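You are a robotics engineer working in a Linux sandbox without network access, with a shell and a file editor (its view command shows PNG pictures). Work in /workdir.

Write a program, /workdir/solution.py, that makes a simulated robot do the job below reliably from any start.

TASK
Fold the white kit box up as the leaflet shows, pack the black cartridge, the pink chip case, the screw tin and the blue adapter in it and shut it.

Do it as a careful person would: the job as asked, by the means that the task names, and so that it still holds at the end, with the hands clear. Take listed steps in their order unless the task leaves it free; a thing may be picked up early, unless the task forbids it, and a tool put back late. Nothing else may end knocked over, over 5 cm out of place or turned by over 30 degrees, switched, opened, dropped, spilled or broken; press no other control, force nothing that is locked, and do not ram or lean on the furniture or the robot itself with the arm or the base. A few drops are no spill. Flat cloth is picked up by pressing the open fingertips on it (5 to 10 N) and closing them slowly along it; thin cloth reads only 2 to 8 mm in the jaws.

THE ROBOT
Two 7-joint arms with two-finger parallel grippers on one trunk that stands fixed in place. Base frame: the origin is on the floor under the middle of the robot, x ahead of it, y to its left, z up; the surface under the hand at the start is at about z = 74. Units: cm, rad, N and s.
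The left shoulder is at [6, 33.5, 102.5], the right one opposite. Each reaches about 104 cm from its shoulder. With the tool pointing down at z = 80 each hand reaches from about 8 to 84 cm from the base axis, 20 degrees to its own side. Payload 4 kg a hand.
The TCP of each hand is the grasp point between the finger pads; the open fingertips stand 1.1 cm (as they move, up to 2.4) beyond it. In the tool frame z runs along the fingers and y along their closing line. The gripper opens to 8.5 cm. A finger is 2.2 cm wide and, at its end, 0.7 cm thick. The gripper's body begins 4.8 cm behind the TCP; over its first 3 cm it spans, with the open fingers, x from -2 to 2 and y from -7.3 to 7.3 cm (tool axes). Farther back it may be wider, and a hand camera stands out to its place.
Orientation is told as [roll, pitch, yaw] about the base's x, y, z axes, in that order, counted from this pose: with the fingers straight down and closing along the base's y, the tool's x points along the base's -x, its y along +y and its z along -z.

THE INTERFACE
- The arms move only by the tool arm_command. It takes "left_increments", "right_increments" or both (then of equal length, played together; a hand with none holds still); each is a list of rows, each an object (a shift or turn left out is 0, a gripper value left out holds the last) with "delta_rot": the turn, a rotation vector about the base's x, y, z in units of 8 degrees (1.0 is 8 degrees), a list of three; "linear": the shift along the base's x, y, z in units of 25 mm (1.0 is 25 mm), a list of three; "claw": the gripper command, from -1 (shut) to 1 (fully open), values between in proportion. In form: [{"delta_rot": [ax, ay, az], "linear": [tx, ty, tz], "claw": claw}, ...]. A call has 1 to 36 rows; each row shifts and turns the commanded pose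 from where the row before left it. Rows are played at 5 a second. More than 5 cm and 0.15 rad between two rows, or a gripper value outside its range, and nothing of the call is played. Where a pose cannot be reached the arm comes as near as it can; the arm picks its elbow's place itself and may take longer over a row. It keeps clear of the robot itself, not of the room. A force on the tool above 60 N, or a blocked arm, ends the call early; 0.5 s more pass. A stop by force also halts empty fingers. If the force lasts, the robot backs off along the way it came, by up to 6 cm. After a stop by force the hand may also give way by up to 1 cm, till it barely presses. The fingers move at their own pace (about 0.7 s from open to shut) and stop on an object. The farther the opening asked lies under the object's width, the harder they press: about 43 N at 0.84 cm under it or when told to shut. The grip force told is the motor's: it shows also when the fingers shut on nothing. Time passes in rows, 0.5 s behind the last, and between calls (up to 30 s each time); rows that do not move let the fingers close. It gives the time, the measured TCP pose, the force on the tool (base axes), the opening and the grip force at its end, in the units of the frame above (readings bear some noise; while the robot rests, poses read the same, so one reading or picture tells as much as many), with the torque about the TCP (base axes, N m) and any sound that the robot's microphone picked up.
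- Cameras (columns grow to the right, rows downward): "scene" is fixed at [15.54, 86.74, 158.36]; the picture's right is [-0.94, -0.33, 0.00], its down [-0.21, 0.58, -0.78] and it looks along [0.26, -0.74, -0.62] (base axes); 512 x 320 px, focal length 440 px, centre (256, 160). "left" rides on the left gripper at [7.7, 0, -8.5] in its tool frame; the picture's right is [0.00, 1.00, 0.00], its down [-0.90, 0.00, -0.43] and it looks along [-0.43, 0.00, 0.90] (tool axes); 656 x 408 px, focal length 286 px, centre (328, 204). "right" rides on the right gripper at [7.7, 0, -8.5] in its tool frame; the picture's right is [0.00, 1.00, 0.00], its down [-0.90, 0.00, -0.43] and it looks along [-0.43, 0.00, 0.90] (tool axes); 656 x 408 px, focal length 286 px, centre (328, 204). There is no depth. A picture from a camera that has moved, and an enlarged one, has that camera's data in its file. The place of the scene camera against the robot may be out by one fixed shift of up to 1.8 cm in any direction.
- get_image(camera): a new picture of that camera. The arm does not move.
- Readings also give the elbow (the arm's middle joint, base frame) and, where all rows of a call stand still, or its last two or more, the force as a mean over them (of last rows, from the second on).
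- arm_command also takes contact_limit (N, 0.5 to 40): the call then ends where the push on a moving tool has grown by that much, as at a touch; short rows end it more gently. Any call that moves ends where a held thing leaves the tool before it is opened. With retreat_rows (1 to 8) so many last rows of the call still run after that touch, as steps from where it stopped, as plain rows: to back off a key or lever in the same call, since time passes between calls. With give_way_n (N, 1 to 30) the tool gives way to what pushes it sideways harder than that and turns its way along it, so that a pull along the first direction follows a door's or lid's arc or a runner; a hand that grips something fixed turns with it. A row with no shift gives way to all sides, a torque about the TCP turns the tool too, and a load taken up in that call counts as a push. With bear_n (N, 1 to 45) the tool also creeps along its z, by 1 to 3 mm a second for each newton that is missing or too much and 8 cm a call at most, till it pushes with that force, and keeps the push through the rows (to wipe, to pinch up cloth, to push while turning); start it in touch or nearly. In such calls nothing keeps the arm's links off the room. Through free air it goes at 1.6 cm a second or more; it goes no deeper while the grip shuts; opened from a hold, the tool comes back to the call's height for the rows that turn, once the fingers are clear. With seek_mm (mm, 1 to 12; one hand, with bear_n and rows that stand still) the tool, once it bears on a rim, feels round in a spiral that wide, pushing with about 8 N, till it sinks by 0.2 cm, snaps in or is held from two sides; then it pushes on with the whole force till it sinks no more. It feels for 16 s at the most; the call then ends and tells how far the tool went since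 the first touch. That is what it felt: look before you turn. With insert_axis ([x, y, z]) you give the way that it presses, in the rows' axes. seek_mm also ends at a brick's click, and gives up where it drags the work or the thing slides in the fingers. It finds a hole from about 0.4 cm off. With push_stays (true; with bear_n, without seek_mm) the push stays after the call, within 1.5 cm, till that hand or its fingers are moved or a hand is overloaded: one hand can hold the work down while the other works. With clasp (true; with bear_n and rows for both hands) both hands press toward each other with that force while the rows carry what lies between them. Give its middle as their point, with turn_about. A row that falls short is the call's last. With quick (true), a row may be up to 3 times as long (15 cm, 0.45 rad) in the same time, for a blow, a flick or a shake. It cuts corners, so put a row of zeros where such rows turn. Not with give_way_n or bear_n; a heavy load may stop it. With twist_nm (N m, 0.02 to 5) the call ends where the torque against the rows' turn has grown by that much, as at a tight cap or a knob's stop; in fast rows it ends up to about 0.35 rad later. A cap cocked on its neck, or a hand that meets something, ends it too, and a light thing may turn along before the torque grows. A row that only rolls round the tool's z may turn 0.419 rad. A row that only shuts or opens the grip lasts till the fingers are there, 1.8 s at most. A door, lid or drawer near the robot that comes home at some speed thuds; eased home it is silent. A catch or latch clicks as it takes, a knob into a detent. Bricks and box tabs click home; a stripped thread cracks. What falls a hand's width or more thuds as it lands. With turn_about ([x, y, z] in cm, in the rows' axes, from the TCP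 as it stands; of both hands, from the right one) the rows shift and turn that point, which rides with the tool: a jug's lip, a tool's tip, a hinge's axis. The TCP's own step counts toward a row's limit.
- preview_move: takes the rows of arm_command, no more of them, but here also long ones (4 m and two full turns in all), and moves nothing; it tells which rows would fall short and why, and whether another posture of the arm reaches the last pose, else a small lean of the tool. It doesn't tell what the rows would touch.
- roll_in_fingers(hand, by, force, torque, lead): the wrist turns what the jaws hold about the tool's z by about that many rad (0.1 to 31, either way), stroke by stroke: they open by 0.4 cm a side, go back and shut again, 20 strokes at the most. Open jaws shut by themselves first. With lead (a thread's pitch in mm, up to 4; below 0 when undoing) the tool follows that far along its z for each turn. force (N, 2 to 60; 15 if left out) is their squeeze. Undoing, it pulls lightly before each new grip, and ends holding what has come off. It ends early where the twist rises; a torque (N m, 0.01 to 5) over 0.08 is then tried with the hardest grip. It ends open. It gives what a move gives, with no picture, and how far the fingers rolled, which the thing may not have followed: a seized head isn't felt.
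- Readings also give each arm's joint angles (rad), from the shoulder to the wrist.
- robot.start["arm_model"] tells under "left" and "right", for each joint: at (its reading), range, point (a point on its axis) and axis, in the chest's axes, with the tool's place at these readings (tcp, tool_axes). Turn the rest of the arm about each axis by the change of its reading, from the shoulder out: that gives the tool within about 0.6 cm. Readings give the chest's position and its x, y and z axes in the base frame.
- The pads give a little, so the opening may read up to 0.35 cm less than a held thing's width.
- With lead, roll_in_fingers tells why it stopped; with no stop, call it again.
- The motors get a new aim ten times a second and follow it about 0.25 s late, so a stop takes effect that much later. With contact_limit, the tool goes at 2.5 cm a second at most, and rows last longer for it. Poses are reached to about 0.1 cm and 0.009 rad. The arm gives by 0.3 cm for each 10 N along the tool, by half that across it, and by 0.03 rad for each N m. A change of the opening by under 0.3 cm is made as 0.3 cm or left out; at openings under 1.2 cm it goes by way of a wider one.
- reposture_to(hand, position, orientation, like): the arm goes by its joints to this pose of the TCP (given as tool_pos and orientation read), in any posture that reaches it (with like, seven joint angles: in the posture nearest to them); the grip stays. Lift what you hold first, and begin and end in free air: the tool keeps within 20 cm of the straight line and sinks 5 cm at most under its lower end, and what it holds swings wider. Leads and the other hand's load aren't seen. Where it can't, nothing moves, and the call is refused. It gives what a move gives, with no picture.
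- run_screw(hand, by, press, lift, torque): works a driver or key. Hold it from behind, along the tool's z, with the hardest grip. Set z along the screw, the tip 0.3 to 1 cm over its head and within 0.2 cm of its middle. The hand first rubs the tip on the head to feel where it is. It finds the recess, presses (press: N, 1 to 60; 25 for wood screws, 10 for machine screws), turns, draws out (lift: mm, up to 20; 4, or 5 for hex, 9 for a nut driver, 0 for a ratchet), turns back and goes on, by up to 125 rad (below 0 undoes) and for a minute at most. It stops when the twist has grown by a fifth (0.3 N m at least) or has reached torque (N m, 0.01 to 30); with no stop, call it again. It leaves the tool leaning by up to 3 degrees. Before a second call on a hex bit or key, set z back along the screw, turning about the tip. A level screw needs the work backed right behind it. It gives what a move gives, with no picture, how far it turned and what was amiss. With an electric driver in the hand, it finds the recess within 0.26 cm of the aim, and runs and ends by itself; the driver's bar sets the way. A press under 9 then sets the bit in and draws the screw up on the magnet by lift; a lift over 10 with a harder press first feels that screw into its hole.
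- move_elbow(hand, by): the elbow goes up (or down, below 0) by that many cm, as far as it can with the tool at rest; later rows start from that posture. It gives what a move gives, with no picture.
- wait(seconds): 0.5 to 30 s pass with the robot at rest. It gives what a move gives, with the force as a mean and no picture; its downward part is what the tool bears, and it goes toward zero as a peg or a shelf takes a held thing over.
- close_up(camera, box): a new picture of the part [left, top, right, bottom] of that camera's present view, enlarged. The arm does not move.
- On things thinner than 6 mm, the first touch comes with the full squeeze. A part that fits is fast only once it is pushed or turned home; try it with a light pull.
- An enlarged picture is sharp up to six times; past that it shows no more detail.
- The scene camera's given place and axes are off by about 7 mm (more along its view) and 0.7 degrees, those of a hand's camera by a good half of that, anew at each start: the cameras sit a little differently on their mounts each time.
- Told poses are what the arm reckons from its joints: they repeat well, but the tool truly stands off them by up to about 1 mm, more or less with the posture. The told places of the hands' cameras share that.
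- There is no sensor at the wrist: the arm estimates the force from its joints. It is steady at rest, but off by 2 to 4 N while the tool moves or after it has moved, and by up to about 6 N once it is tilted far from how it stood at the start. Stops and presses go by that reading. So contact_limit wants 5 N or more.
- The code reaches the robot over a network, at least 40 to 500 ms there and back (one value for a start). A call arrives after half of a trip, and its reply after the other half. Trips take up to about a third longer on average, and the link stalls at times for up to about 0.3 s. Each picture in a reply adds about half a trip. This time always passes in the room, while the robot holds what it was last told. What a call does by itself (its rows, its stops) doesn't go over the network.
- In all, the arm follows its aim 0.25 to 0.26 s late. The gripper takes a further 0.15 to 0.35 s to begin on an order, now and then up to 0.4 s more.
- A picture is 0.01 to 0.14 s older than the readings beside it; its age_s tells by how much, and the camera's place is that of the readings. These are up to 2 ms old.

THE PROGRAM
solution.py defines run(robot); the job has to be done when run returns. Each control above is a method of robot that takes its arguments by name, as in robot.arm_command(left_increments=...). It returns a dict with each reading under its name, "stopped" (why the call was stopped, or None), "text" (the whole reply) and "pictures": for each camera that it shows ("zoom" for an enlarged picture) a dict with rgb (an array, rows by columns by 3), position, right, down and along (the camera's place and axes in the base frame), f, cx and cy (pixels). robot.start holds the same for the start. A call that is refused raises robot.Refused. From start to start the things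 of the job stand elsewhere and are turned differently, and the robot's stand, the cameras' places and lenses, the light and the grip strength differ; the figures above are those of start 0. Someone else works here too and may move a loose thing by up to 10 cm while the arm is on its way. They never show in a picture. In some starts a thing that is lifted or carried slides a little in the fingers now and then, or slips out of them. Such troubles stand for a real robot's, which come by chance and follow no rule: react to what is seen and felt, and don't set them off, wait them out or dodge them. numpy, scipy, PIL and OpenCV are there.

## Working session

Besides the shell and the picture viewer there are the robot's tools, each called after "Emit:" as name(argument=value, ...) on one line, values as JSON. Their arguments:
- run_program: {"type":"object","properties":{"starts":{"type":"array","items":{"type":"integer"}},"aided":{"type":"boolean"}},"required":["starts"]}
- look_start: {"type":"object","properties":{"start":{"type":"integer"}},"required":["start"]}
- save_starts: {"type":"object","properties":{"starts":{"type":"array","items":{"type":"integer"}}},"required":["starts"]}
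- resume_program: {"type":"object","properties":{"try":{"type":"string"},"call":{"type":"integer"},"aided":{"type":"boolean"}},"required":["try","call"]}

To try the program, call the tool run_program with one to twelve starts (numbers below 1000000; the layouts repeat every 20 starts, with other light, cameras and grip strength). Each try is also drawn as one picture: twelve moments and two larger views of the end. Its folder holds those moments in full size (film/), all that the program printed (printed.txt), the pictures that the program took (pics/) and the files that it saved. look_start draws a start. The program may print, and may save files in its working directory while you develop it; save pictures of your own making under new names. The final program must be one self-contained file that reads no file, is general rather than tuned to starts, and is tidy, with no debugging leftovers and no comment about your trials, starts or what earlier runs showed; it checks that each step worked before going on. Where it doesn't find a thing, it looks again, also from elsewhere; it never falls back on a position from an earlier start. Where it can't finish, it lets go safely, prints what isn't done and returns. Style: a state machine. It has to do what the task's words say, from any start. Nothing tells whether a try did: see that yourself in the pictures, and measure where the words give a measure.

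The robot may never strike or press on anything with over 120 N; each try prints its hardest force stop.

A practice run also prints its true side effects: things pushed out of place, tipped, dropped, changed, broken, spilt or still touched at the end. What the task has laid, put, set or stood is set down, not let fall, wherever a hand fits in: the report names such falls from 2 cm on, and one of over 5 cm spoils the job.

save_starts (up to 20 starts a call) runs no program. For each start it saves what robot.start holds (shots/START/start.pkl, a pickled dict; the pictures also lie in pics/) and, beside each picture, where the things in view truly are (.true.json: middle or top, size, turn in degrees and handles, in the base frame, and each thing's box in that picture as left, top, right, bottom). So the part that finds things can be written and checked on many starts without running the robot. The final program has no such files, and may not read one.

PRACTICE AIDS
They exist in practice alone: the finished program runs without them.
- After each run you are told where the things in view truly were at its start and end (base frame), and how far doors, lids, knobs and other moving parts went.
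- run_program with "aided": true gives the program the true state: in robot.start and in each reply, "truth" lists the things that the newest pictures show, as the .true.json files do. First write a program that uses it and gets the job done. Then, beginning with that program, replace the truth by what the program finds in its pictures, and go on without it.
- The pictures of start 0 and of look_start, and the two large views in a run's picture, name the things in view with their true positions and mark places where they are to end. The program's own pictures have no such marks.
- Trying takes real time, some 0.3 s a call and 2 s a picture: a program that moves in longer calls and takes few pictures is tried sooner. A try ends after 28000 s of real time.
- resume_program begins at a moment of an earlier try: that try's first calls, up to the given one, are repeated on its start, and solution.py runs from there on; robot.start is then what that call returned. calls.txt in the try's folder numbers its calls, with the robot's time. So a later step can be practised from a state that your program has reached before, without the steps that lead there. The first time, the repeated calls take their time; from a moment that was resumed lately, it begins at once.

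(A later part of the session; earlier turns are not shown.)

```bash
cd /workdir; cat src/5_plan.py src/6_stance.py
```

```text
# ------------------------------------------------------------------------------------ planning

HOVER = 12.0            # fingertips travel at this height while the lid is down
HIGH_HOVER = 22.0       # and at this one while it is up
ARM_ROOM = 12.0         # between the middle lines of the two arms

# A job for both hands on one line: the line's origin (u, v) and direction in the box frame, then pairs of
# poses (distance along the line, height, lean, distance to its left) of the pushing hand and of the holding one.
LINES = {'front wall': ((0, 0, 180), [((18.7, HOVER, 0), (-4.6, HOVER, 0)), ((19.5, 0, 0), (-4.6, 0, 20)),
                                      ((12, 5, 0), (-4.6, 0, 20)), ((3.2, 2, 0), (-4.6, 0, 20)),
                                      ((7, HOVER, 0), (-4.6, HOVER, 20))]),
         'lid flap': ((FLAP_U, 0, 0), [((5.6, HOVER, 0), (-9.6, HOVER, 0)), ((5.8, 0, 0), (-9.6, 0, 20)),
                                       ((0, 2, 0), (-9.6, 0, 20))]),
         'lid': ((0, 0, 0), [((30, HOVER, 0), (-8, HOVER, 0)), ((30, 0, 0), (-7.8, 4, 30)), ((15.5, 2, 35), (-7.8, 4, 30)),
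                             ((15.3, 12, 25), (-7.8, 4, 30))]),
         'shutting': ((0, 0, 0), [((18, HIGH_HOVER, 0), (-9, HIGH_HOVER, 0)), ((15.4, 4, 35), (-7.8, 4, 30)),
                                  ((7.5, 5, 10), (-7, 5, 0))])}
for _side in HANDS:
    _foot = (0, SIDE[_side] * FLOOR_V, SIDE[_side] * 90)
    LINES[_side + ' side'] = (_foot, [((6.5, HOVER, 0), (-9.3, HOVER, 0)), ((6.6, 0, 0), (-9.2, 0, 25)),
                                      ((-1.5, 2, 0), (-9.2, 0, 25))])
    LINES[_side + ' ears'] = (_foot, [((4.1, HOVER, 0), (-9.3, HOVER, 0))] + [
        ((along, z, 8, end * across), (-9.2, 0, 25)) for end in (1, -1) for along, z, across in ((3.4, 8, 10.3), (1, 1.4, 11.4),
                                                                                                 (-3.9, 1.4, 8))])
    LINES[_side + ' lid wing'] = ((20, SIDE[_side] * LID_V, SIDE[_side] * 90), [
        ((5.6, HOVER, 0), (-9.6, HOVER, 0)), ((5.8, 0, 0), (-9.6, 0, 20)), ((-1.5, 1, 0), (-9.6, 0, 20))])
TRAY_LINES = ('left ears', 'right ears', 'front wall')
LID_LINES = ('left lid wing', 'right lid wing', 'lid flap', 'lid', 'packing', 'shutting')
GATES = [(-2.5, 14.5), (-2.5, -14.5), (-13.0, 0.0)]     # where a part may be lifted to go over a wall

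# Areas are lists of rectangles (u from, u to, half width).
TRAY_AREA = [(-11, 13, 10.3)]
LID_AREA = [(12, 25, 12.5), (25, 29.5, 8.5)]
BLANK_AREA = [(-17.5, 13, 13.5)] + LID_AREA
SIDE_FINGER_AREA = [(-1.8, 1.8, 16.6)]
FRONT_FINGER_AREA = [(-20.3, -16, 2)]
LID_FINGER_AREA = [(5, 15, 12.5), (18.2, 21.8, 15.4), (29, 33, 2.2)]
HAND_AREA = [(-6, 1, 18), (29, 36, 4)]      # to be kept clear of things that are not the job's


def line_pose(box_pose, line, along, z, lean=0.0, across=0.0, facing=0.0):
    """The pose of a shut hand on a line, its camera standing out along it (or back, with facing 180)."""
    box_pose = np.asarray(box_pose, float)
    point = placed(box_pose, placed(line, (along, across, z)))
    azimuth = box_pose[..., 2] + line[2] + facing
    return np.concatenate([point, np.stack([azimuth, lean + 0 * azimuth, 0 * azimuth], -1)], -1)


def footprint(box):
    return TRAY_AREA + LID_AREA * int(box.lid_down()) if box.front_locked() else BLANK_AREA


def area_points(area, spacing=2.0):
    grids = [np.meshgrid(np.linspace(first, last, int((last - first) / spacing) + 2),
                         np.linspace(-half, half, int(2 * half / spacing) + 2)) for first, last, half in area]
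    return np.concatenate([np.stack(grid, -1).reshape(-1, 2) for grid in grids])


def area_distance(area, points):
    """From points (u, v) to the nearest of an area's rectangles."""
    u, v = points[..., 0], np.abs(points[..., 1])
    return np.min([np.hypot(np.maximum(np.maximum(first - u, u - last), 0), np.maximum(v - half, 0))
                   for first, last, half in area], 0)


def part_outline(name, pose):
    """Points round a part's top; its pose's turn is the direction of its length."""
    width, size, height = PARTS[name][0]
    ring = heading(np.arange(0, 361, 45.0))
    if name != ROUND_PART:
        ring = np.round(ring)
    return placed(pose, along_path(np.c_[ring * [size / 2, width / 2], np.full(9, height)], 1.0))


def clearance(poses, points, held=0.0):
    """Least room between these points and an upright hand that comes down into each of these poses.

    `held` is the length of a part between the fingers.
    """
    poses = np.atleast_2d(poses)[:, None]
    x, y = np.moveaxis(local(poses[..., [0, 1, 3]], points), -1, 0)
    y, half, rise = np.abs(y), poses[..., 5] / 2, points[:, 2] - poses[..., 2]
    # from which height on, x from and to, half width
    solids = [(-0.1, -FINGER, FINGER, half + 1.3), (2.8, -2, 2, half + 2.3), (5.5, -2, 2, 7.3), (10, -5.3, 10.3, 4.6)]
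    solids += [(-0.7, -held / 2, held / 2, half + 0.45)] * (held > 0)
    room = [np.where(rise > z, np.maximum(np.maximum(first - x, x - last), y - wide), 99) for z, first, last, wide in solids]
    return np.min(room, (0, 2))


def follow_part(grip, name, part):
    """A planned grip, moved to where the part is now seen."""
    turn = 0 if name == ROUND_PART else wrap(part[2] - grip[3], 90)
    return altered(grip, x=part[0], y=part[1], azimuth=grip[3] + turn)


class Planner:
    """Chooses hands, grips, ways and places by what the arms can reach and by what stands about."""

    def __init__(self, arms, box, parts, table):
        self.arms, self.box, self.parts, self.table = arms, box, parts, table

    def effort(self, box_pose, name):
        """How awkward a job is with the left hand pushing, and with the right."""
        if name == 'packing':
            poses = np.array([line_pose(box_pose, (*slot, 180), 0, 6) for _, slot in PARTS.values()])
            return np.array([sum(self.arms.strain(hand, poses).max(0) for hand in HANDS)] * 2)
        line, pairs = LINES[name]
        costs = []
        for pusher in HANDS:
            holder = OTHER[pusher]
            poses = {hand: np.array([line_pose(box_pose, line, *key, facing=facing) for key in keys])
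                     for hand, keys, facing in zip((pusher, holder), zip(*pairs), (0, 180))}
            crossing = (wrist_of(poses['right'][1]) - wrist_of(poses['left'][1]))[..., 1]
            costs.append(sum(self.arms.strain(hand, poses[hand]).max(0) for hand in HANDS)
                         + 2 * np.maximum(ARM_ROOM - room_between(poses).min(0), 0)
                         + 0.2 * np.maximum(crossing - 4, 0) + 0.002 * crossing)
        return np.array(costs)

    def pusher(self, name):
        return HANDS[self.effort(self.box.pose, name).argmin()]

    def awkwardness(self, hand, poses):
        return np.max(self.arms.strain(hand, poses) + 0.05 * np.maximum(35 - roll_room(hand, poses), 0))

    def in_the_way(self, name, goal, finger_area):
        """Whether a loose part lies where the box slides to its goal, or where the fingers then work."""
        box, outline = self.box, part_outline(name, self.parts[name])

        def touches(area, pose):
            return area_distance(area, local(pose[..., None, :], outline)).min(-1) < 0.1
        slides = length(goal - box.pose) > 0
        passed = [touches(footprint(box), box.pose + share * (goal - box.pose)) & slides for share in (0.25, 0.5, 0.75, 1)]
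        return np.any(passed + [touches(area, goal) for area in [finger_area] if area], 0) & (not box.holds(self.parts[name]))

    def box_pose(self, lines, finger_area):
        """The pose nearest to the box's own in which these lines are in easy reach and have room."""
        box = self.box
        if all(self.effort(box.pose, name).min() < 1 for name in lines):
            return box.pose
        steps = np.meshgrid(np.arange(-21, 12.1, 1.5), np.arange(-22, 22.1, 2.0), np.arange(-84, 84.1, 7.0))
        steps = np.stack(steps, -1).reshape(-1, 3)
        goals = box.pose + steps
        stays = length(steps) == 0
        cost = 0.1 * length(steps[:, :2]) + 0.04 * np.abs(steps[:, 2]) - stays
        cost += 3 * sum(np.maximum(self.effort(goals, name).min(0) - 0.5 - 0.5 * stays, 0) for name in lines)
        feet = box.points()
        feet = feet[feet[:, 2] < 0.5][::6, :2]
        cost += 5 * np.maximum(self.table.front - placed(goals[:, None], feet)[..., 0].min(1), 0) * ~stays
        cost += sum(4.0 * self.in_the_way(name, goals, finger_area) for name in self.parts)
        best = np.union1d(np.argsort(cost)[:1500], np.flatnonzero(stays))
        covered = [(goals[best], footprint(box) + HAND_AREA[:1 + box.lid_down()] * int(box.front_locked())),
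                   (box.pose + steps[best] / 2, footprint(box))]
        cost = cost[best] + sum(0.7 * self.table.taken(placed(poses[:, None], area_points(area))).sum(1)
                                for poses, area in covered)
        cost, best = np.sort(cost)[:40], best[np.argsort(cost)[:40]]
        cost += [self.awkwardness(*self.slide(goal)[:2]) for goal in goals[best]] * ~stays[best]
        return goals[best[cost.argmin()]]

    def slide(self, goal):
        """The hand that takes the box by a wall, its poses on the way to the goal, and its opening when shut."""
        if self.box.front_locked():
            walls, gap = [(FRONT_RIM[0], 0, 90)], 0.85
        else:
            walls, gap = [(0, SIDE[side] * FLOOR_V, 0) for side in HANDS], 0.1
        poses = np.linspace(self.box.pose, goal, 6)
        options = [(hand, line_pose(poses, wall, 0, 2.6, facing=facing)) for hand, wall, facing in product(HANDS, walls, (0, 180))]
        hand, path = min(options, key=lambda option: self.awkwardness(*option) - 0.002 * SIDE[option[0]] * option[1][0, 1])
        path[:, 5] = 3.8
        return hand, path, gap

    def obstacles(self, name):
        """Points on all that stands near a part or the box, but for that part."""
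        box, things = self.box, self.table.things
        near = np.minimum(length(things[:, :2] - self.parts[name][:2]), length(things[:, :2] - box.pose[:2])) < 25
        return np.concatenate([placed(box.pose, box.points()), things[near]]
                              + [part_outline(other, part) for other, part in self.parts.items() if other != name])

    def way(self, name, hand, grip, goals, points):
        """The best way between these points on which a held part gets low over the table to one of the goals: (cost, poses)."""
        (u, v), pose = local(self.box.pose, grip), self.box.pose
        back = 36 if self.box.lid_down() else 21
        front = -14 if self.box.front_locked() else -23
        detours = [[]] + [detour for side in (1, -1) for detour in (
            [(u, 15 * side)], [(u, 20 * side)], [(back, 19 * side)], [(front, 15 * side)],
            [(back, v), (back, 19 * side)], [(front, v), (front, 15 * side)])]
        options = []
        for goal, detour, lift in product(goals, detours, (1.0, 2.7)):
            corners = [grip[:2]] + [placed(pose, corner) for corner in detour] + [goal]
            way = np.array([altered(grip, x=x, y=y, z=grip[2] + lift) for x, y in corners])
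            options.append((self.awkwardness(hand, way) + 0.02 * length(np.diff(corners, axis=0)).sum() + 0.2 * (lift - 1), way))
        best = np.inf, None
        for cost, way in sorted(options, key=lambda option: option[0]):
            if cost < best[0]:
                cost += 5 * max(0.8 - clearance(along_path(way, 2)[1:], points, PARTS[name][0][1]).min(), 0)
                best = min(best, (cost, way), key=lambda option: option[0])
        return best

    def gates(self):
        return placed(self.box.pose, GATES)

    def grip(self, name, goals, for_packing):
        """The best way to take a part that is to go to one of these goals: (cost, hand, pose, width gripped)."""
        box, part, size, points = self.box, self.parts[name], PARTS[name][0], self.obstacles(name)
        options = []
        for offset in range(0, 360, 30 if name == ROUND_PART else 180 if for_packing else 90):
            width = size[offset // 90 % 2]
            grips = [np.r_[part[:2], GRIP_HEIGHT, part[2] + offset, 0, width + spare] for spare in (2.2, 1.3)]
            rooms = np.minimum(clearance(grips, points), 0.6)
            for hand, lean in product(HANDS, (0,) if for_packing else (0, -15, -30, 15)):
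                grip = grips[rooms.argmax()] + [0, 0, FINGER * abs(sin(lean)), 0, lean, 0]
                cost = 10 * (0.6 - rooms.max()) + 0.1 * abs(lean) + 0.02 * max(SIDE[hand] * (box.pose[1] - part[1]), 0)
                cost += for_packing * (self.awkwardness(hand, line_pose(box.pose, (*PARTS[name][1], 180), 0, 6))
                                       + 0.001 * abs(wrap(grip[3] - box.pose[2] - 180)))
                options.append((cost, self.awkwardness(hand, grip), hand, grip, width))
        best = np.inf,
        for cost, least, hand, grip, width in sorted(options, key=lambda option: option[0] + option[1])[:10]:
            if cost + least < best[0]:
                cost += self.way(name, hand, altered(grip, gap=width - 0.9), goals, points)[0]
                best = min(best, (cost, hand, grip, width), key=lambda option: option[0])
        return best

    def slot(self, name):
        """The part's place in the box: its own, or the nearest one with room if that is taken."""
        (width, size, _), slot = PARTS[name]
        pose = self.box.pose
        spots = slot + np.stack(np.meshgrid(np.arange(-7, 7.1, 0.25), np.arange(-8, 8.1, 0.25)), -1).reshape(-1, 2)
        spots = spots[(np.abs(spots[:, 0] - 0.3) + size / 2 < 6.2) & (np.abs(spots[:, 1]) + width / 2 < 5.6)]
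        poses = np.c_[placed(pose, spots), np.tile([GRIP_HEIGHT + CARD, pose[2] + 180, 0, width], (len(spots), 1))]
        others = [part_outline(other, part) for other, part in self.parts.items() if other != name]
        room = clearance(poses, np.concatenate(others), size) if others else 1
        return poses[np.argmin(length(spots - slot) + 10 * np.maximum(0.6 - room, 0)), :2]

    def parking(self, name, goal):
        """The nearest free spot for a part, clear of the work that is still to come with the box at this goal."""
        box, part = self.box, self.parts[name]
        offsets = np.stack(np.meshgrid(*[np.arange(-30, 30.1, 1.0)] * 2), -1).reshape(-1, 2)
        spots = part[:2] + offsets
        fingers = LID_FINGER_AREA + (SIDE_FINGER_AREA + FRONT_FINGER_AREA) * (not box.front_locked())
        room = [area_distance(footprint(box), local(pose, spots)) for pose in np.linspace(box.pose, goal, 5)]
        room += [area_distance(fingers, local(goal, spots)), spots[:, 0] - self.table.front + 1]
        room += [length(spots - pose[:2]) - 5 for other, pose in self.parts.items() if other != name]
        cost = length(offsets) + 30 * np.maximum(4.5 - np.min(room, 0), 0)
        cost += 10 * self.table.taken(spots[:, None] + area_points([(-4, 4, 4)])).sum(1)
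        cost += 20 * (local(goal, spots)[:, 1] * local(box.pose, part)[1] < 0)
        cost += 10 * np.min([self.arms.strain(hand, np.c_[spots + [2, 0], np.zeros((len(spots), 4))]) for hand in HANDS], 0)
        return spots[cost.argmin()]


# ------------------------------------------------------------------------------------- folding

def rim(size, angle):
    """(along, z) of a panel's outer face, `size` from its crease, at this angle."""
    return size * heading(angle) + CARD / 2 * heading(angle - 90) + [0, CARD / 2]


class Stance:
    """Both hands, shut, on a line across a crease: one pushes from outside, one holds the box.

    A hand is led by the lower edge of the face that it turns to the other hand, through points
    (distance along the line, height, lean, distance to the left of the line).
    """

    def __init__(self, arms, box, name, pusher):
        self.arms, self.box, self.line = arms, box, LINES[name][0]
        self.pusher, self.holder = pusher, OTHER[pusher]
        self.frame = box.pose.copy()
        self.shift = self.ground = 0.0      # what the pusher has felt of the true edge and table
        self.above = self.hold = self.idle = None

    @property
    def outward(self):
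        return np.r_[heading(self.frame[2] + self.line[2]), 0]

    def pose(self, hand, along, z, lean=0.0, across=0.0):
        sign = 1 if hand == self.pusher else -1
        z = max(z - FINGER * sin(lean), FINGER * abs(sin(lean)) - 0.03) + self.ground * (sign > 0)
        return line_pose(self.frame, self.line, along + self.shift + sign * FINGER * cos(lean), z, lean, across,
                         90 - 90 * sign)

    def lead(self, hand, points, step=0.6, dwell=0.0):
        self.arms.move({hand: [self.pose(hand, *point) for point in points]}, step, dwell)

    def push(self, points, counter=0.0, step=0.6, dwell=0.0):
        """Lead the pusher, while the holder bears `counter` cm against it to keep the box in place."""
        holds = [self.hold + np.r_[amount * self.outward, 0, 0, 0] for amount in np.broadcast_to(counter, len(points))]
        self.arms.move({self.pusher: [self.pose(self.pusher, *point) for point in points], self.holder: holds}, step, dwell)

    def lag(self):
        """How far the pusher is kept outside the place that it was sent to."""
        return (self.arms.tip(self.pusher) - self.arms.pose[self.pusher][:3]) @ self.outward

    def load(self, hand):
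        return self.arms.force(hand) - self.idle[hand]

    def approach(self, pusher_at, holder_at, height=HOVER):
        self.above = {hand: self.pose(hand, along, height) for hand, along in ((self.pusher, pusher_at), (self.holder, holder_at))}
        self.arms.travel(self.above, height, np.mean([pose[1] for pose in self.above.values()]))

    def withdraw(self, height):
        """Go back up to where the hands came from, and open the fingers so that the cameras see between them."""
        self.arms.lift(HOVER)
        self.arms.move({hand: [within_reach(hand, altered(pose, z=height, gap=FULL_GAP))] for hand, pose in self.above.items()},
                       dwell=0.8, exact=False)

    def descend(self, pusher_point, holder_point):
        """Come down to these points, in the box's frame as it has last been seen."""
        self.frame = self.box.pose.copy()
        goals = {self.pusher: self.pose(self.pusher, *pusher_point), self.holder: self.pose(self.holder, *holder_point)}
        self.arms.move({hand: [altered(goal, z=goal[2] + 4)] for hand, goal in goals.items()})
        self.arms.lower(goals, touch=14)
        self.idle = {hand: self.arms.force(hand) for hand in HANDS}

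    def bear_down(self, force, pusher_at=None):
        """Press the box onto the table with the holder; the pusher feels for the table meanwhile."""
        now = self.arms.pose[self.holder]
        touching = CARD + FINGER * sin(now[4])
        self.hold = altered(now, z=touching - force / 19)
        paths = {self.holder: [self.hold]}
        if pusher_at is not None:
            paths[self.pusher] = [altered(self.pose(self.pusher, pusher_at, 0), z=-0.3)]
        self.arms.move(paths, step=0.5, dwell=0.4)
        felt = self.load(self.holder)[2]
        if felt < 0.4 * force:
            raise Trouble('the holding hand does not bear on the box')
        self.hold[2] = touching - force / 19 * np.clip(force / felt, 0.75, 1.5)
        if pusher_at is not None:
            self.ground = min(self.arms.tip(self.pusher)[2], 0.15)
            if self.arms.tip(self.pusher)[2] > 0.3:
                raise Trouble('the pushing hand stands on something')

    def feel_edge(self, edge):
        """Slide the pusher against the blank's edge and take over where it really is."""
        for depth in (0.7, 1.3):
            self.push([(edge + 0.8, 0), (edge - depth, 0)], [0, 0.4], step=0.4, dwell=0.2)
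            if self.lag() > 0.35:
                self.shift += self.lag() - depth
                return
        raise Trouble('the edge of the blank is not where it was seen')

    def lift_edge(self, crease, size, angle, depths, dwell):
        """Press against the edge of a flat panel and take it up by friction. Tells whether it was felt to the end.

        `depths` say how far the pusher is sent past the edge: on the table, and once the edge is up.
        """
        self.push([(crease + size - depths[0], 0)], 0.55 * depths[0], step=0.4, dwell=0.2)
        angles = np.linspace(0, angle, 9)[1:]
        depths = np.interp(angles, [3, 12], depths)
        self.push([rim(size, a) + [crease - depth, -0.05] for a, depth in zip(angles, depths)], 0.5 * depths, step=0.5, dwell=dwell)
        carried = self.lag() > 0.2
        self.push([rim(size, 0.8 * angle) + [crease + 0.2, 0], rim(size, 0.4 * angle) + [crease + 1.1, 0],
                   (crease + size + 1.1, 0)], step=0.9)
        return carried

    def start_fold(self, crease, size, angle, dwell, eased=None):
        """Get a flat panel off the table, pressing harder each time that its edge slips."""
        self.feel_edge(crease + size)
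        if not any(self.lift_edge(crease, size, angle, (depth, eased or depth), dwell) for depth in (1.5, 1.75, 2.0)):
            raise Trouble('the edge of the blank slips off the finger')

    def fold(self, size, angle, over, dwell):
        """Fold a panel up from its present angle, and so far over that it springs back to its place."""
        if angle < 12:
            self.start_fold(0, size, 40, 0.8)
            angle = 16
        low = size * sin(16)
        angles = np.linspace(min(angle, 85), 90, 8)
        firm = np.interp(angles, [30, 70], [1.0, 0.4])
        start = rim(size, angles[0]) - [0, low]
        self.push([start + [0.6, 0]] + [rim(size, a) - [f, low] for a, f in zip(angles, firm)], np.r_[0, firm / 2])
        self.push([rim(size - low, a) for a in np.linspace(100, over, 6)], dwell=dwell)
        self.push([rim(size - low, a) for a in np.linspace(over, 100, 4)] + [(2.8, size - 0.7), (2.8, 8)], step=1.2)

    def fold_ear(self, end, side_angle):
        """Swing in the ear at one end (1 or -1) of a standing side."""
        def behind(angle, height=1.45):
            reach, normal = np.interp(angle, [60, 130], [4.3, 3.7]), np.abs(heading(angle))
            clear = CARD / 2 + max(normal @ [FINGER, 0.65], normal @ [0.72, 1.25])
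            along = 1.3 * cos(side_angle) - reach * sin(angle) + clear * cos(angle)
            return along - FINGER, height, 8, end * (EAR_U + reach * cos(angle) + clear * sin(angle))
        self.push([behind(-25, 8), behind(-25, 8), behind(-25, 2)], step=3.5)
        self.push([behind(a) for a in np.linspace(0, 147, 11)], step=1.3, dwell=2.4)
        self.push([behind(a) for a in np.linspace(125, 50, 4)] + [behind(50, 8)], step=2.2)

    def curl_front_wall(self):
        """Raise the front wall, with its inner half curled over ahead of it."""
        size = WALL + WALL_TOP + INNER_WALL
        if self.box.front_edge_height() < 1.3:
            self.start_fold(FLOOR_U, size, 24, 1.6, eased=1.1)
        self.push([(FLOOR_U + size, 0), (FLOOR_U + size - 0.8, 0)], [0, 0.5], step=0.4, dwell=0.2)
        # front wall's angle, curl, reach on the inner wall, depth of the push
        keys = [(0, 20, 2.0, 0.9), (0, 30, 2.4, 0.9), (0, 40, 2.6, 0.9), (0, 50, 2.6, 0.9), (2, 60, 2.6, 0.7),
                (4, 70, 2.6, 0.7), (8, 78, 2.6, 0.7), (15, 80, 2.6, 0.5), (25, 82, 2.6, 0.5), (35, 84, 2.6, 0.5),
                (45, 85, 2.6, 0.2), (55, 86, 2.6, 0.2), (65, 87, 2.6, 0.2), (75, 88, 2.6, 0.2)]
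        for group in (keys[:4], keys[4:7], keys[7:10], keys[10:]):
            depth = group[0][3]
            self.push([np.array(curl_point(*key[:3])) - [depth, 0] for key in group], 0.7 * (depth - 0.2), dwell=0.2)

    def right_front_wall(self):
        """Stand up a curled front wall that has sprung back, and slide over its top."""
        self.push([(12, 2.6), (9, 3.4), (7.4, 3.9)], 0.2, dwell=0.2)
        self.push([(7.3, 4.6), (6.9, 5.1), (5.9, 5.15)], 0.2, step=0.3, dwell=0.2)

    def lock_front_wall(self):
        """Turn the inner wall down over the ears and draw it forward until its tabs snap in."""
        def draw(points, counter, step, dwell):
            self.push([(along - 2 * FINGER, z, -lean) for along, z, lean in points], -counter, step, dwell)
        self.push([(5.0, 5.2)], step=0.5)
        draw([(7.2, 4.3, 0)], 0, 0.5, 0.4)
        draw([(7.2, 4.45, 0), (4.7, 4.4, 0), (4.3, 3.2, 0), (4.4, 2.0, 0)], 0.1, 0.6, 0.2)
        self.hold[2] -= 0.45
        draw([(4.9, 1.1, 0), (5.4, 0.7, 0)], 0.6, 0.5, 0.8)
        draw([(6.2, 0.65, 4)], 0.9, 0.3, 0.6)
        clicks, ground = self.arms.clicks, self.ground
        for more in (0.0, 0.4, 0.8):
            for along, counter in ((7.0, 1.2), (7.8, 1.5), (8.4, 1.7), (9.0, 1.85)):
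                draw([(along + more, 0.65, 8)], counter + more / 3, 0.3, 0.6)
                rise = self.arms.tip(self.pusher)[2] - self.arms.pose[self.pusher][2]
                self.ground = ground - 0.6 * max(rise, 0)
            self.ground = ground
            draw([(5.5, 0.7, 8)], 0.3, 0.5, 0.2)
            if self.arms.clicks >= clicks + 2:
                break
        self.hold[2] += 0.45
        draw([(5.0, 7.0, 0), (8.1, 5.5, 0)], 0.3, 1.0, 0.2)
        draw([(8.1, 3.8, 0)], 0.3, 0.3, 0.6)
        draw([(8.1, 8.0, 0)], 0.0, 1.0, 0.0)

    def brace(self):
        """Set the holder on the front wall's rim, so that the tray neither slides nor tips."""
        self.lead(self.holder, [(-6.85, 4.95, 30), (-6.35, 3.95, 30)], step=0.5, dwell=0.4)
        if self.load(self.holder)[2] < 8:
            raise Trouble('the bracing hand has missed the front wall')

    def release_brace(self):
        self.lead(self.holder, [(-7.25, 5.15, 30), (-8.5, 7.0, 25), (-11.5, 8.0, 5)], step=1.0)

    def raise_lid(self):
        """Lift the lid by its edge, then crease its own fold and the back wall's from behind."""
        def go(points, step=0.6, dwell=0.0):
            self.lead(self.pusher, [(*point, lean) for point, lean in points], step, dwell)

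        def edge(angle, lean, drop, depth=0.0):
            return lid_point(0.15 * angle, 0.85 * angle, LID + 0.15) - drop * heading(90 - lean) - [depth, 0], lean
        go([((FLAP_U + 3, 0), 0), ((FLAP_U - 0.3, 0), 0)], dwell=0.2)
        go([edge(angle, 0, 0.3, 0.5) for angle in (5, 10, 15, 20, 25)], 0.7)
        go([edge(35, 0, 0.4, 0.4), edge(45, 5, 0.6, 0.3)], 0.7)
        go([edge(52, 15, 1.5), edge(60, 28, 1.8)] + [(lid_point(8, lid, 12), 35) for lid in (62, 69)], 1.0, 0.2)
        go([(lid_point(back, 76 - back, reach), 35) for back, reach in ((6, 9), (4, 6), (2, 3), (1, 1.3))], 1.0, 0.2)
        go([(lid_point(back, lid, 1.3) - [0.3, 0], 35) for back, lid in ((10, 68), (20, 62), (30, 58), (42, 55), (55, 52))],
           dwell=1.6)
        go([(lid_point(35, 45, 1.3), 35), ((12.6, 3), 35), ((12.6, 1.3), 35)], 0.8)
        go([(lid_point(back, 0, -0.8) - [0.5, 0], lean) for back, lean in ((30, 35), (45, 35), (60, 30), (75, 20), (90, 10))],
           dwell=3.0)
        go([(lid_point(70, 0, -0.8), 20), (lid_point(50, 0, -0.8), 35), ((16, 4), 35), ((17, 12), 20)], 1.0)

    def bring_lid_over(self, back, lid):
        """Push the lid over next to its crease until the back wall stands, and bear on that corner."""
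        def go(points, step=0.6, dwell=0.0):
            self.lead(self.pusher, [(*point, lean) for point, lean in points], step, dwell)
        go([(lid_point(back, lid, 1) + [2, 0.3], 35), (lid_point(back, lid + 6, 1), 35)], 0.8)
        keys = ((55, 48, 0.3, 35), (62, 48, 0.3, 32), (70, 48, 0.3, 30), (80, 52, 0.4, 30), (90, 52, 0.4, 30))
        go([(lid_point(b, max(l, lid), 1) - [depth, 0], lean) for b, l, depth, lean in keys if b > back], dwell=0.4)
        go([(lid_point(90, 60, 1.6) - [0.3, 0], 30)], 0.3, 0.4)
        self.roll_lid(60)

    def roll_lid(self, lid):
        """Tilt the pusher, whose end lies flat across the lid's crease, and with it the lid."""
        self.lead(self.pusher, [(*(lid_point(90, lid, 1.6) - [0.5, 1.25]), 90 - lid)], 0.4, 0.4)

    def tuck_flap(self, rest):
        """With the holder, bend the flap in by its edge; rubbing along that edge lets the lid slide down."""
        tips = [flap_point(72, flap, FLAP) for flap in np.linspace(rest, 106, 5)]
        points = [(u + CARD / 2, max(z - 0.8, FRONT_RIM[1] + 0.35)) for u, z in tips]
        self.lead(self.holder, [np.add(points[0], [-1.5, 0])] + points, 0.5, 0.2)
        self.roll_lid(83)
        u, z = points[-1]
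        self.lead(self.holder, [(u, z, 0, 2.0), (u - 0.3, z, 0, -1.0), (-7.5, 5.4, 0, -1.0), (-8, 9)], 0.5)

    def press_lid(self):
        self.lead(self.holder, [(-3.5, 9), (-3.5, 6), (-3.5, 4.2)], dwell=2.0)
        self.lead(self.pusher, [(7, 6.5, 30), (8, HOVER, 15)], 0.8, 0.4)
        self.lead(self.holder, [(-3.5, 7), (-6, HOVER)], dwell=2.0)
```

```bash
cd /workdir; cat src/7_job.py; cat src/dev.py; cat v/res.py v/fw.py
```

```text
# ------------------------------------------------------------------------------------- the job

class Job:
    """The state machine. Each state does its step and names the next; `decide` goes by what is seen."""

    ATTEMPTS = {'move a part aside': 10, 'fold a side': 7, 'fold ears': 6, 'roll the front wall': 4, 'slide the box': 6,
                'fold a wing': 6, 'fold the flap': 4, 'raise the lid': 4, 'pack a part': 16, 'shut the lid': 4,
                'survey': 12}
    # For each step: the lines that have to be in reach, and where the fingers need room.
    NEEDS = {'fold a side': ((), SIDE_FINGER_AREA), 'fold ears': (TRAY_LINES, []),
             'roll the front wall': (TRAY_LINES[2:], FRONT_FINGER_AREA), 'fold a wing': (LID_LINES, LID_FINGER_AREA),
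             'fold the flap': (LID_LINES[2:], LID_FINGER_AREA), 'raise the lid': (LID_LINES[3:], LID_FINGER_AREA),
             'pack a part': (LID_LINES[4:], []), 'shut the lid': (LID_LINES[5:], [])}

    def __init__(self, robot):
        self.arms = Arms(robot)
        self.box = Box()
        self.eyes = Eyes(robot, self.arms, self.box)
        self.parts = self.eyes.parts
        self.plan = Planner(self.arms, self.box, self.parts, self.eyes.table)
        self.subject = None         # the panel, side, part or goal that the present state works on
        self.held = None            # (hand, part, width) while a part is in the fingers
        self.tried = dict.fromkeys([*self.ATTEMPTS, *PARTS], 0)
        self.states = {'survey': self.survey, 'decide': self.decide,
                       'move a part aside': self.move_aside, 'fold a side': self.fold_side, 'fold ears': self.fold_ears,
                       'roll the front wall': self.roll_front_wall, 'slide the box': self.slide_box,
                       'fold a wing': self.fold_wing, 'fold the flap': self.fold_flap, 'raise the lid': self.raise_lid,
                       'pack a part': self.pack, 'shut the lid': self.shut}

    def run(self):
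        state = 'survey'
        while state != 'done':
            if state in self.ATTEMPTS:
                self.tried[state] += 1
                if self.tried[state] > self.ATTEMPTS[state]:
                    return self.give_up(state)
            try:
                state = self.states[state]()
            except Trouble as trouble:
                print(f'{state}: {trouble}')
                state = 'survey'
        self.arms.lift(HIGH_HOVER)
        print('The box is folded, packed and shut.')

    # ---- what is seen, and what follows from it

    @property
    def height(self):
        return HIGH_HOVER if self.box.top() > HOVER - 3 else HOVER

    def packed(self, name):
        return name in self.parts and self.box.holds(self.parts[name])

    def survey(self):
        """At the start, and after any trouble: free the hands and look at everything anew."""
        self.let_go()
        self.eyes.survey()
        return 'decide'

    def next_step(self):
        """The first step of the leaflet that is still to be done, and its subject."""
        angle, box = self.box.angle, self.box
        if not box.front_locked():
            for side in HANDS:
                if angle[side + ' side'] < 70:
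                    return 'fold a side', side
            for side in HANDS[::-1]:
                if min(angle[side + ' front ear'], angle[side + ' back ear']) < 68:
                    return 'fold ears', side
            return 'roll the front wall', None
        if box.lid_down():
            for side in HANDS:
                if angle[side + ' lid wing'] < 82:
                    return 'fold a wing', side
            if angle['lid flap'] < 36:
                return 'fold the flap', None
        if angle['back wall'] < 38:
            return 'raise the lid', None
        for name in PARTS:
            if not self.packed(name):
                return 'pack a part', name
        return 'done' if box.is_shut() else 'shut the lid', None

    def decide(self):
        """Choose the next step, but first make room for it and bring the box within reach."""
        state, self.subject = self.next_step()
        if state == 'done':
            return state
        lines, finger_area = self.NEEDS[state]
        goal = self.plan.box_pose(lines, finger_area)
        blocking = [name for name in self.parts if self.plan.in_the_way(name, goal, finger_area)]
        if state == 'pack a part' and self.subject in self.parts:
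            costs = [self.plan.grip(self.subject, self.plan.gates(), packing)[0] for packing in (True, False)]
            blocking += [self.subject] * int(costs[0] > max(costs[1] + 1, 4))
        if blocking:
            self.subject = blocking[0], goal
            return 'move a part aside'
        if length(goal - self.box.pose) > 0:
            self.subject = goal
            return 'slide the box'
        return state

    def confirm(self, pose, shift=1.5):
        """Look whether the box still lies where it was taken to be."""
        self.eyes.look()
        if length(self.box.pose[:2] - pose[:2]) > shift or abs(wrap(self.box.pose[2] - pose[2])) > 4 * shift:
            raise Trouble('the box is no longer where it was')

    # ---- folding

    def stance_for(self, name):
        return Stance(self.arms, self.box, name, self.plan.pusher(name))

    def take_stance(self, name, pusher_at, holder_at, lean, force, pusher_z=0.0):
        stance = self.stance_for(name)
        stance.approach(pusher_at, holder_at)
        if name == 'front wall':
            self.arms.swing_elbow_out(stance.holder)
        self.confirm(stance.frame)
        stance.descend((pusher_at, max(pusher_z, 1.0)), (holder_at, 1.8, lean))
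        stance.bear_down(force, None if pusher_z else pusher_at)
        self.confirm(stance.frame, 0.8)
        return stance

    def leave(self, stance, expected, height=HOVER + 3):
        """Lift both hands and look at the creases that have been worked on."""
        stance.withdraw(height)
        self.eyes.look(expected)
        return 'decide'

    def fold(self, name, size, holder, over, dwell, expected):
        stance = self.take_stance(name, size + 1, *holder)
        stance.fold(size, self.box.angle[name], over, dwell)
        return self.leave(stance, expected)

    def fold_side(self):
        side = self.subject
        expected = {side + ' side': 82, side + ' front ear': -10, side + ' back ear': -10}
        return self.fold(side + ' side', SIDE_HEIGHT, (-8.2, 25, 28), over=157, dwell=4.0, expected=expected)

    def fold_ears(self):
        side = self.subject
        stance = self.take_stance(side + ' ears', 3.0, -8.2, 25, 22, pusher_z=6.0)
        for end, ear in ((SIDE[side], ' front ear'), (-SIDE[side], ' back ear')):
            if self.box.angle[side + ear] < 68:
                stance.fold_ear(end, self.box.angle[side + ' side'])
        return self.leave(stance, {side + ' side': 80, side + ' front ear': 82, side + ' back ear': 82})

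    def roll_front_wall(self):
        stance = self.take_stance('front wall', FLOOR_U + WALL + WALL_TOP + INNER_WALL + 1, -3.5, 20, 28)
        if self.box.angle['front wall'] > 40 and self.box.angle['wall top'] + self.box.angle['inner wall'] > 100:
            stance.right_front_wall()
        else:
            stance.curl_front_wall()
        stance.lock_front_wall()
        return self.leave(stance, LOCKED)

    def fold_wing(self):
        wing = self.subject + ' lid wing'
        return self.fold(wing, WING, (-8.5, 20, 24), over=172, dwell=3.0, expected={wing: 94})

    def fold_flap(self):
        """The flap is creased only lightly: its spring against the front wall keeps the lid shut."""
        return self.fold('lid flap', FLAP, (-8.5, 20, 24), over=102, dwell=0.2, expected={'lid flap': 51})

    def raise_lid(self):
        stance = self.stance_for('lid')
        stance.approach(FLAP_U + 3.4, -6.85)
        self.confirm(stance.frame)
        stance.descend((FLAP_U + 3.4, 1.0), (-6.85, 6.1, 30))
        stance.brace()
        stance.raise_lid()
        stance.release_brace()
        return self.leave(stance, {'back wall': 47, 'lid': 36}, HIGH_HOVER)

    def shut(self):
        stance = self.stance_for('shutting')
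        stance.approach(17, -8, HIGH_HOVER)
        self.confirm(stance.frame)
        stance.descend((14.5, 4.6, 35), (-6.85, 6.1, 30))
        stance.brace()
        self.confirm(stance.frame, 0.8)
        stance.bring_lid_over(self.box.angle['back wall'], self.box.angle['lid'])
        stance.release_brace()
        stance.roll_lid(72)
        self.box.angle.update({'back wall': 90, 'lid': 72, 'left back ear': 90, 'right back ear': 90})
        self.confirm(stance.frame)
        stance.tuck_flap(self.box.angle['lid flap'])
        self.box.angle['lid flap'] = 90
        self.eyes.look({'lid': 83})
        if self.box.angle['lid'] < 76:
            raise Trouble('the flap has not gone in')
        stance.press_lid()
        return self.leave(stance, {'back wall': 89, 'lid': 92}, HIGH_HOVER)

    def slide_box(self):
        """Take the box by a standing wall and slide it over the table."""
        arms, start = self.arms, self.box.pose.copy()
        hand, path, gap = self.plan.slide(self.subject)
        arms.travel({hand: altered(path[0], z=self.height)}, self.height, start[1])
        self.confirm(start, 0.8)
        arms.make_way(hand, path)
        arms.lower({hand: path[0]})
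        arms.set_gap(hand, gap)
        try:
            arms.move({hand: [altered(pose, gap=gap) for pose in path]}, step=1.0, turn=2.5, dwell=0.4)
        finally:
            turn = arms.pose[hand][3] - path[0][3]
            self.eyes.move_box(np.r_[placed([*arms.pose[hand][:2], turn], start[:2] - path[0][:2]), start[2] + wrap(turn)])
        arms.set_gap(hand, path[-1][5])
        return self.look_back(hand)

    # ---- the parts

    def aim(self, hand, name, grip):
        """Look at a part from close by and set the grip on it."""
        self.eyes.look()
        if name not in self.eyes.in_sight:
            raise Trouble(f'the {name} is not in sight')
        aimed = follow_part(grip, name, self.parts[name])
        if length(aimed[:2] - grip[:2]) > 2 or abs(wrap(aimed[3] - grip[3])) > 15:
            raise Trouble(f'the {name} is no longer where it was')
        return aimed

    def pick(self, name, goals, for_packing):
        """Go to a part, look at it once more from close by, take it and bring it low over the table to one of the goals."""
        arms, height = self.arms, self.height
        _, hand, grip, width = self.plan.grip(name, goals, for_packing)
        arms.travel({hand: altered(grip, z=height)}, height, self.box.pose[1])
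        arms.move({hand: [altered(grip, z=7.0)]}, dwell=0.2)
        grip = self.aim(hand, name, grip)
        arms.lower({hand: altered(grip, z=grip[2] + 2.2)})
        grip = self.aim(hand, name, grip)
        arms.lower({hand: grip})
        arms.set_gap(hand, width - 1.0)
        way = self.plan.way(name, hand, arms.pose[hand], goals, self.plan.obstacles(name))[1]
        self.held = hand, name, width
        del self.parts[name]
        picture = self.eyes.hold_picture(hand, name)
        self.carry(way)
        return hand, picture

    def carry(self, path):
        hand, name, width = self.held
        if self.arms.gap(hand) > width - 0.6:
            self.arms.make_way(hand, path)
            self.arms.move({hand: path}, step=2.0, dwell=0.2)
        if abs(self.arms.gap(hand) - width + 0.1) > 0.4:
            raise Trouble(f'the {name} is not in the fingers')

    def set_down(self):
        """Lower what is held until it bears, open the fingers a little and draw them out."""
        arms, (hand, name, width) = self.arms, self.held
        pose = arms.pose[hand]
        if arms.gap(hand) > width - 0.6:
            self.parts[name] = np.r_[pose[:2], pose[3] + 90 * (width > PARTS[name][0][0])]
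            lowest = GRIP_HEIGHT + FINGER * abs(sin(pose[4])) + CARD * self.packed(name) - 0.2
            arms.move({hand: [altered(pose, z=lowest)]}, step=0.5, dwell=0.2, touch=8, exact=False)
            arms.set_gap(hand, max(arms.gap(hand), width) + 0.8)
        self.held = None
        arms.move({hand: [altered(arms.pose[hand], z=max(arms.pose[hand][2], 3.5))]}, step=1.0, exact=False)

    def move_aside(self):
        name, goal = self.subject
        hand, _ = self.pick(name, [self.plan.parking(name, goal)], False)
        self.set_down()
        return self.look_back(hand)

    def pack(self):
        name, arms, box = self.subject, self.arms, self.box
        if name not in self.parts:
            print(f'The {name} is not in sight.')
            return 'survey'
        hand, picture = self.pick(name, self.plan.gates(), True)
        gate = arms.pose[hand]
        turn = arms.roll_to(hand, altered(gate, azimuth=box.pose[2] + 180))
        self.carry([altered(gate, azimuth=gate[3] + share * turn) for share in (0.5, 1)])
        self.confirm(box.pose.copy(), 3)
        self.tried[name] += 1
        if self.eyes.has_slid(hand, name, picture) and self.tried[name] < 4:
            raise Trouble(f'the {name} has slid in the fingers')
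        slot = self.plan.slot(name)
        over = altered(arms.pose[hand], z=GRIP_HEIGHT + FRONT_RIM[1] + 0.38)
        self.carry([over, altered(over, x=slot[0], y=slot[1], azimuth=box.pose[2] + 180)])
        self.confirm(box.pose.copy(), 0.7)
        self.set_down()
        return self.look_back(hand)

    def look_back(self, hand):
        self.arms.lift(self.height, [hand])
        self.eyes.look()
        return 'decide'

    # ---- the end

    def let_go(self):
        """Set down whatever a hand holds, and open a hand that is shut on the box."""
        if self.held:
            self.set_down()
        for hand in HANDS:
            if 0 < self.arms.pose[hand][5] < 1:
                self.arms.set_gap(hand, 3.0)

    def give_up(self, state):
        try:
            self.let_go()
            self.arms.lift(HIGH_HOVER)
        except Trouble as trouble:
            print(f'The hands could not be drawn back: {trouble}')
        if self.box.pose is None:
            print('Not done: the box was not found, so nothing is folded, packed or shut.')
            return
        missing = [name for name in PARTS if not self.packed(name)]
        print(f"Not done: gave up at '{state}'. The next step would be to {self.next_step()[0]}; "
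              f"not packed: {', '.join(missing) or 'nothing'}; the lid is {'' if self.box.is_shut() else 'not '}shut.")


def run(robot):
    Job(robot).run()
# ---------------- dev logging
import pickle, time
TRUTH = {}; LOG = []; DEV = {'n': 0, 'last': {}, 'verbose': VERBOSE}
AB = {'left side':'SL','right side':'SR','left front ear':'fl','right front ear':'fr','left back ear':'bl','right back ear':'br','front wall':'F','wall top':'T','inner wall':'I','back wall':'B','lid':'L','left lid wing':'wl','right lid wing':'wr','lid flap':'fp'}
def take_truth(r):
    for t in r.get('truth') or []:
        TRUTH[t['name'].replace('white kit box', '').strip() or 'box'] = t
def changes(key='last'):
    last = DEV.setdefault(key, {}); o = ''
    for n, a in AB.items():
        if n in TRUTH and abs(TRUTH[n]['now'] - last.get(n, 0)) > 1.5:
            last[n] = TRUTH[n]['now']; o += f' {a}={last[n]:.0f}'
    for n in ['box'] + list(PARTS):
        if n in TRUTH:
            t = TRUTH[n]; q = np.r_[t['centre'], t['yaw'] / 5, t.get('tilt', 0) / 5]
            if n not in last or np.abs(q - last[n]).max() > 0.35:
                last[n] = q; o += f" {n.split()[0]}({q[0]:.1f} {q[1]:.1f} {q[2]-74:.1f} y{wrap(t['yaw']+90):.0f}" + (f" t{t['tilt']}" if t.get('tilt') else '') + ')'
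    return o
def note(*a): DEV['file'].write(' '.join(map(str, a)) + '\n'); DEV['file'].flush()
class Spy:
    def __init__(s, robot):
        s.r = robot; s.Refused = robot.Refused; s.start = robot.start
        if 'left_tool_pos' not in s.start: s.start = robot.wait(seconds=0.5)
        take_truth(robot.start); s.keep('start', s.start, {})
    def keep(s, name, r, k):
        e = {a: b for a, b in r.items() if a not in ('pictures', 'arm_model')}
        e.update(wall=time.time(), call=DEV['n'], what=name, state=DEV.get('state'), pictures={c: {a: b for a, b in p.items() if a != 'rgb'} for c, p in r.get('pictures', {}).items()})
        LOG.append(e)
    def __getattr__(s, name):
        def f(**k):
            DEV['n'] += 1
            r = getattr(s.r, name)(**k); take_truth(r); s.keep(name, r, k)
            if name == 'arm_command':
                o = f"#{DEV['n']}"; job = DEV.get('job'); P = job.box.pose if job and job.box.pose is not None else np.zeros(3)
                for h in HANDS:
                    if h + '_increments' in k:
                        ax = Rotation.from_euler('xyz', r[h + '_orientation']).as_matrix() @ TOOL_DOWN
                        p = np.array(r[h + '_tool_pos']) + ax[:, 2] * tip_beyond_tcp(r[h + '_grip_width']); q = local(P, p); F = local(P * [0, 0, 1], r[h + '_force'])
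                        o += f" {h[0].upper()}[{q[0]:.1f} {q[1]:.1f} {p[2]-74:.2f}|{F[0]:.0f} {F[1]:.0f} {r[h + '_force'][2]:.0f}" + (f"|w{r[h + '_grip_width']} {r[h + '_grip_force']:.0f}N" if r[h + '_grip_width'] > .05 else '') + (f"|j7 {np.degrees(r[h + '_joint angles'][6]):.0f}" if p[2] > 84 else '') + ']'
                ex = [l for l in r['text'].split('\n') if l and not l.startswith(('clock', 'left_', 'right_', 'chest', 'left joints', 'right joints', 'stops so far', 'truth'))]
                note(o, changes(), *(['  !', str(ex)[:300]] if ex else []))
            elif (c := changes()): note(f"#{DEV['n']} {name}", c)
            return r
        return f
def spy_eyes(job):
    eyes = job.eyes
    def report(tag, t0):
        b = job.box
        if b.pose is None: return note('   ~', tag, 'no box')
        o = f"   ~{tag} #{DEV['n']} {time.process_time()-t0:.1f}s q{DEV.get('q', 0):.2f} box({b.pose[0]:.1f} {b.pose[1]:.1f} {wrap(b.pose[2]):.1f})"
        last = DEV.setdefault('est', {})
        for n, a in AB.items():
            if abs(b.angle[n] - last.get(n, 0)) > 1.5:
                last[n] = b.angle[n]; o += f' {a}={b.angle[n]:.0f}' + (f"/{TRUTH[n]['now']:.0f}" if n in TRUTH else '')
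        for n, p in job.parts.items():
            if n in eyes.in_sight:
                if n in TRUTH:
                    e = length(p[:2] - TRUTH[n]['centre'][:2]); a = 0 if n == ROUND_PART else wrap(p[2] - TRUTH[n]['yaw'] - 90, 180)
                    if e > 0.45 or abs(a) > 6: o += f" BAD {n.split()[0]} {e:.2f} {a:.0f}"
                if n not in last or length(p[:2] - last[n]) > 0.5:
                    last[n] = p[:2].copy(); o += f" {n.split()[0]}({p[0]:.1f} {p[1]:.1f} {p[2]:.0f})"
        o += ' sight ' + ''.join(n[:2] + ',' for n in PARTS if n in eyes.in_sight)
        note(o)
    def wrapf(name):
        f = getattr(eyes, name)
        def g(*a, **k):
            t0 = time.process_time()
            LOG.append({'what': 'eyes.' + name, 'call': DEV['n'], 'args': a, 'pose': None if job.box.pose is None else job.box.pose.copy(), 'angle': dict(job.box.angle),
                        'parts': {n: p.copy() for n, p in job.parts.items()}, 'mounts': {h: m.copy() for h, m in eyes.mounts.items()}, 'wood': dict(eyes.wood)})
            try: return f(*a, **k)
            finally: report(name, t0)
        setattr(eyes, name, g)
    wrapf('look'); wrapf('survey')
    adopt, slid = eyes.adopt, eyes.has_slid
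    def adopt2(match):
        DEV['q'] = match.quality(); return adopt(match)
    def slid2(hand, name, before):
        now = eyes.hold_picture(hand, name)
        l = cv2.matchTemplate(now, before[26:-26, 26:-26], cv2.TM_CCOEFF_NORMED)
        note('   ~slid', np.array(np.unravel_index(l.argmax(), l.shape)) - 26, f'{l.max():.2f} {l[18:-18, 18:-18].max():.2f}')
        return l.max() > l[18:-18, 18:-18].max() + 0.15
    eyes.adopt = adopt2; eyes.has_slid = slid2
def run(robot):
    DEV['file'] = open('log.txt', 'w')
    job = DEV['job'] = Job(Spy(robot))
    spy_eyes(job)
    def wrapped(name, f):
        def g():
            DEV['state'] = name
            if name != 'decide': note(f"== {name} {job.subject if isinstance(job.subject, str) else np.round(job.subject, 1) if isinstance(job.subject, np.ndarray) else job.subject and job.subject[0]} #{DEV['n']} t={job.arms.reading['clock']:.0f}")
            if STOP and STOP(job, name): raise SystemExit
            try: return f()
            except Trouble as t: note('!! ', t); raise
            finally:
                if name != 'decide' and VERBOSE: print(f"#{DEV['n']} {name}:{changes('state')}" if False else f"#{DEV['n']} {name}:{changes('st')}")
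        return g
    job.states = {n: wrapped(n, f) for n, f in job.states.items()}
    try: job.run()
    except SystemExit: pass
    finally:
        pickle.dump(LOG, open('log.pkl', 'wb')); print('calls', DEV['n'], 'clock', job.arms.reading['clock'])
"""res.py RUN CALL [more.py]: build a dev solution that resumes after CALL with the Eyes' state of the next look"""
import sys,pickle,subprocess,os,numpy as np
run,call=sys.argv[1],int(sys.argv[2])
L=pickle.load(open(f'/workdir/runs/{run}/log.pkl','rb'))
e=[e for e in L if e['what'].startswith('eyes.') and e['call']>=call][0]
f=lambda d:{k:np.round(v,4).tolist() for k,v in d.items()}
src=f'''
_init = Job.__init__
def _resumed(self, robot):
    _init(self, robot)
    self.box.pose = np.array({np.round(e['pose'],3).tolist()}); self.box.angle = {f(e['angle'])}
    self.parts.update({{k: np.array(v) for k, v in {f(e['parts'])}.items()}})
    for h, m in {f(e['mounts'])}.items(): self.eyes.mounts[h][:] = m
    self.eyes.wood.update({f(e['wood'])})
    t = self.eyes.table; t.front = {[x for x in L if x['what']=='eyes.look'][0]['pose'][0]-19:.1f}; t.taken = lambda p: np.zeros(p.shape[:-1], bool)
    first = [globals().get('FIRST', 'decide')]
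    self.states['survey'] = lambda: first.pop() if first and first[0] != 'survey' else self.survey()
Job.__init__ = _resumed
'''
if len(sys.argv)>3: src+=open(sys.argv[3]).read()
open('/tmp/extra.py','w').write(src); subprocess.run(['/workdir/build','dev','/tmp/extra.py'],env=dict(os.environ,V='0'))
import sys,glob,pickle,numpy as np
# front wall history: F,T,I after each arm call in the first 'roll the front wall'
for d in sorted(sum([glob.glob('/workdir/runs/'+g) for g in sys.argv[1:]],[])):
    try: L=pickle.load(open(d+'/log.pkl','rb'))
    except Exception: continue
    T={}; o=[]; seen=False
    for e in L:
        for t in e.get('truth') or []: T[t['name'].replace('white kit box ','')]=t
        if e.get('state')=='roll the front wall' and e['what']=='arm_command':
            seen=True
            v=tuple(int(round(T[k]['now'])) if k in T else -99 for k in ('front wall','wall top','inner wall'))
            c='*'*sum(l.count('click') for l in e['text'].splitlines() if l.startswith('heard'))
            if (not o or np.abs(np.subtract(v,o[-1][0])).max()>5 or c) and max(v)>3: o.append((v,c))
        elif seen and e.get('state') not in (None,'roll the front wall'): break
    print(d.split('/')[-1],' '.join('%d/%d/%d'%v+c for v,c in o[:17]))
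```

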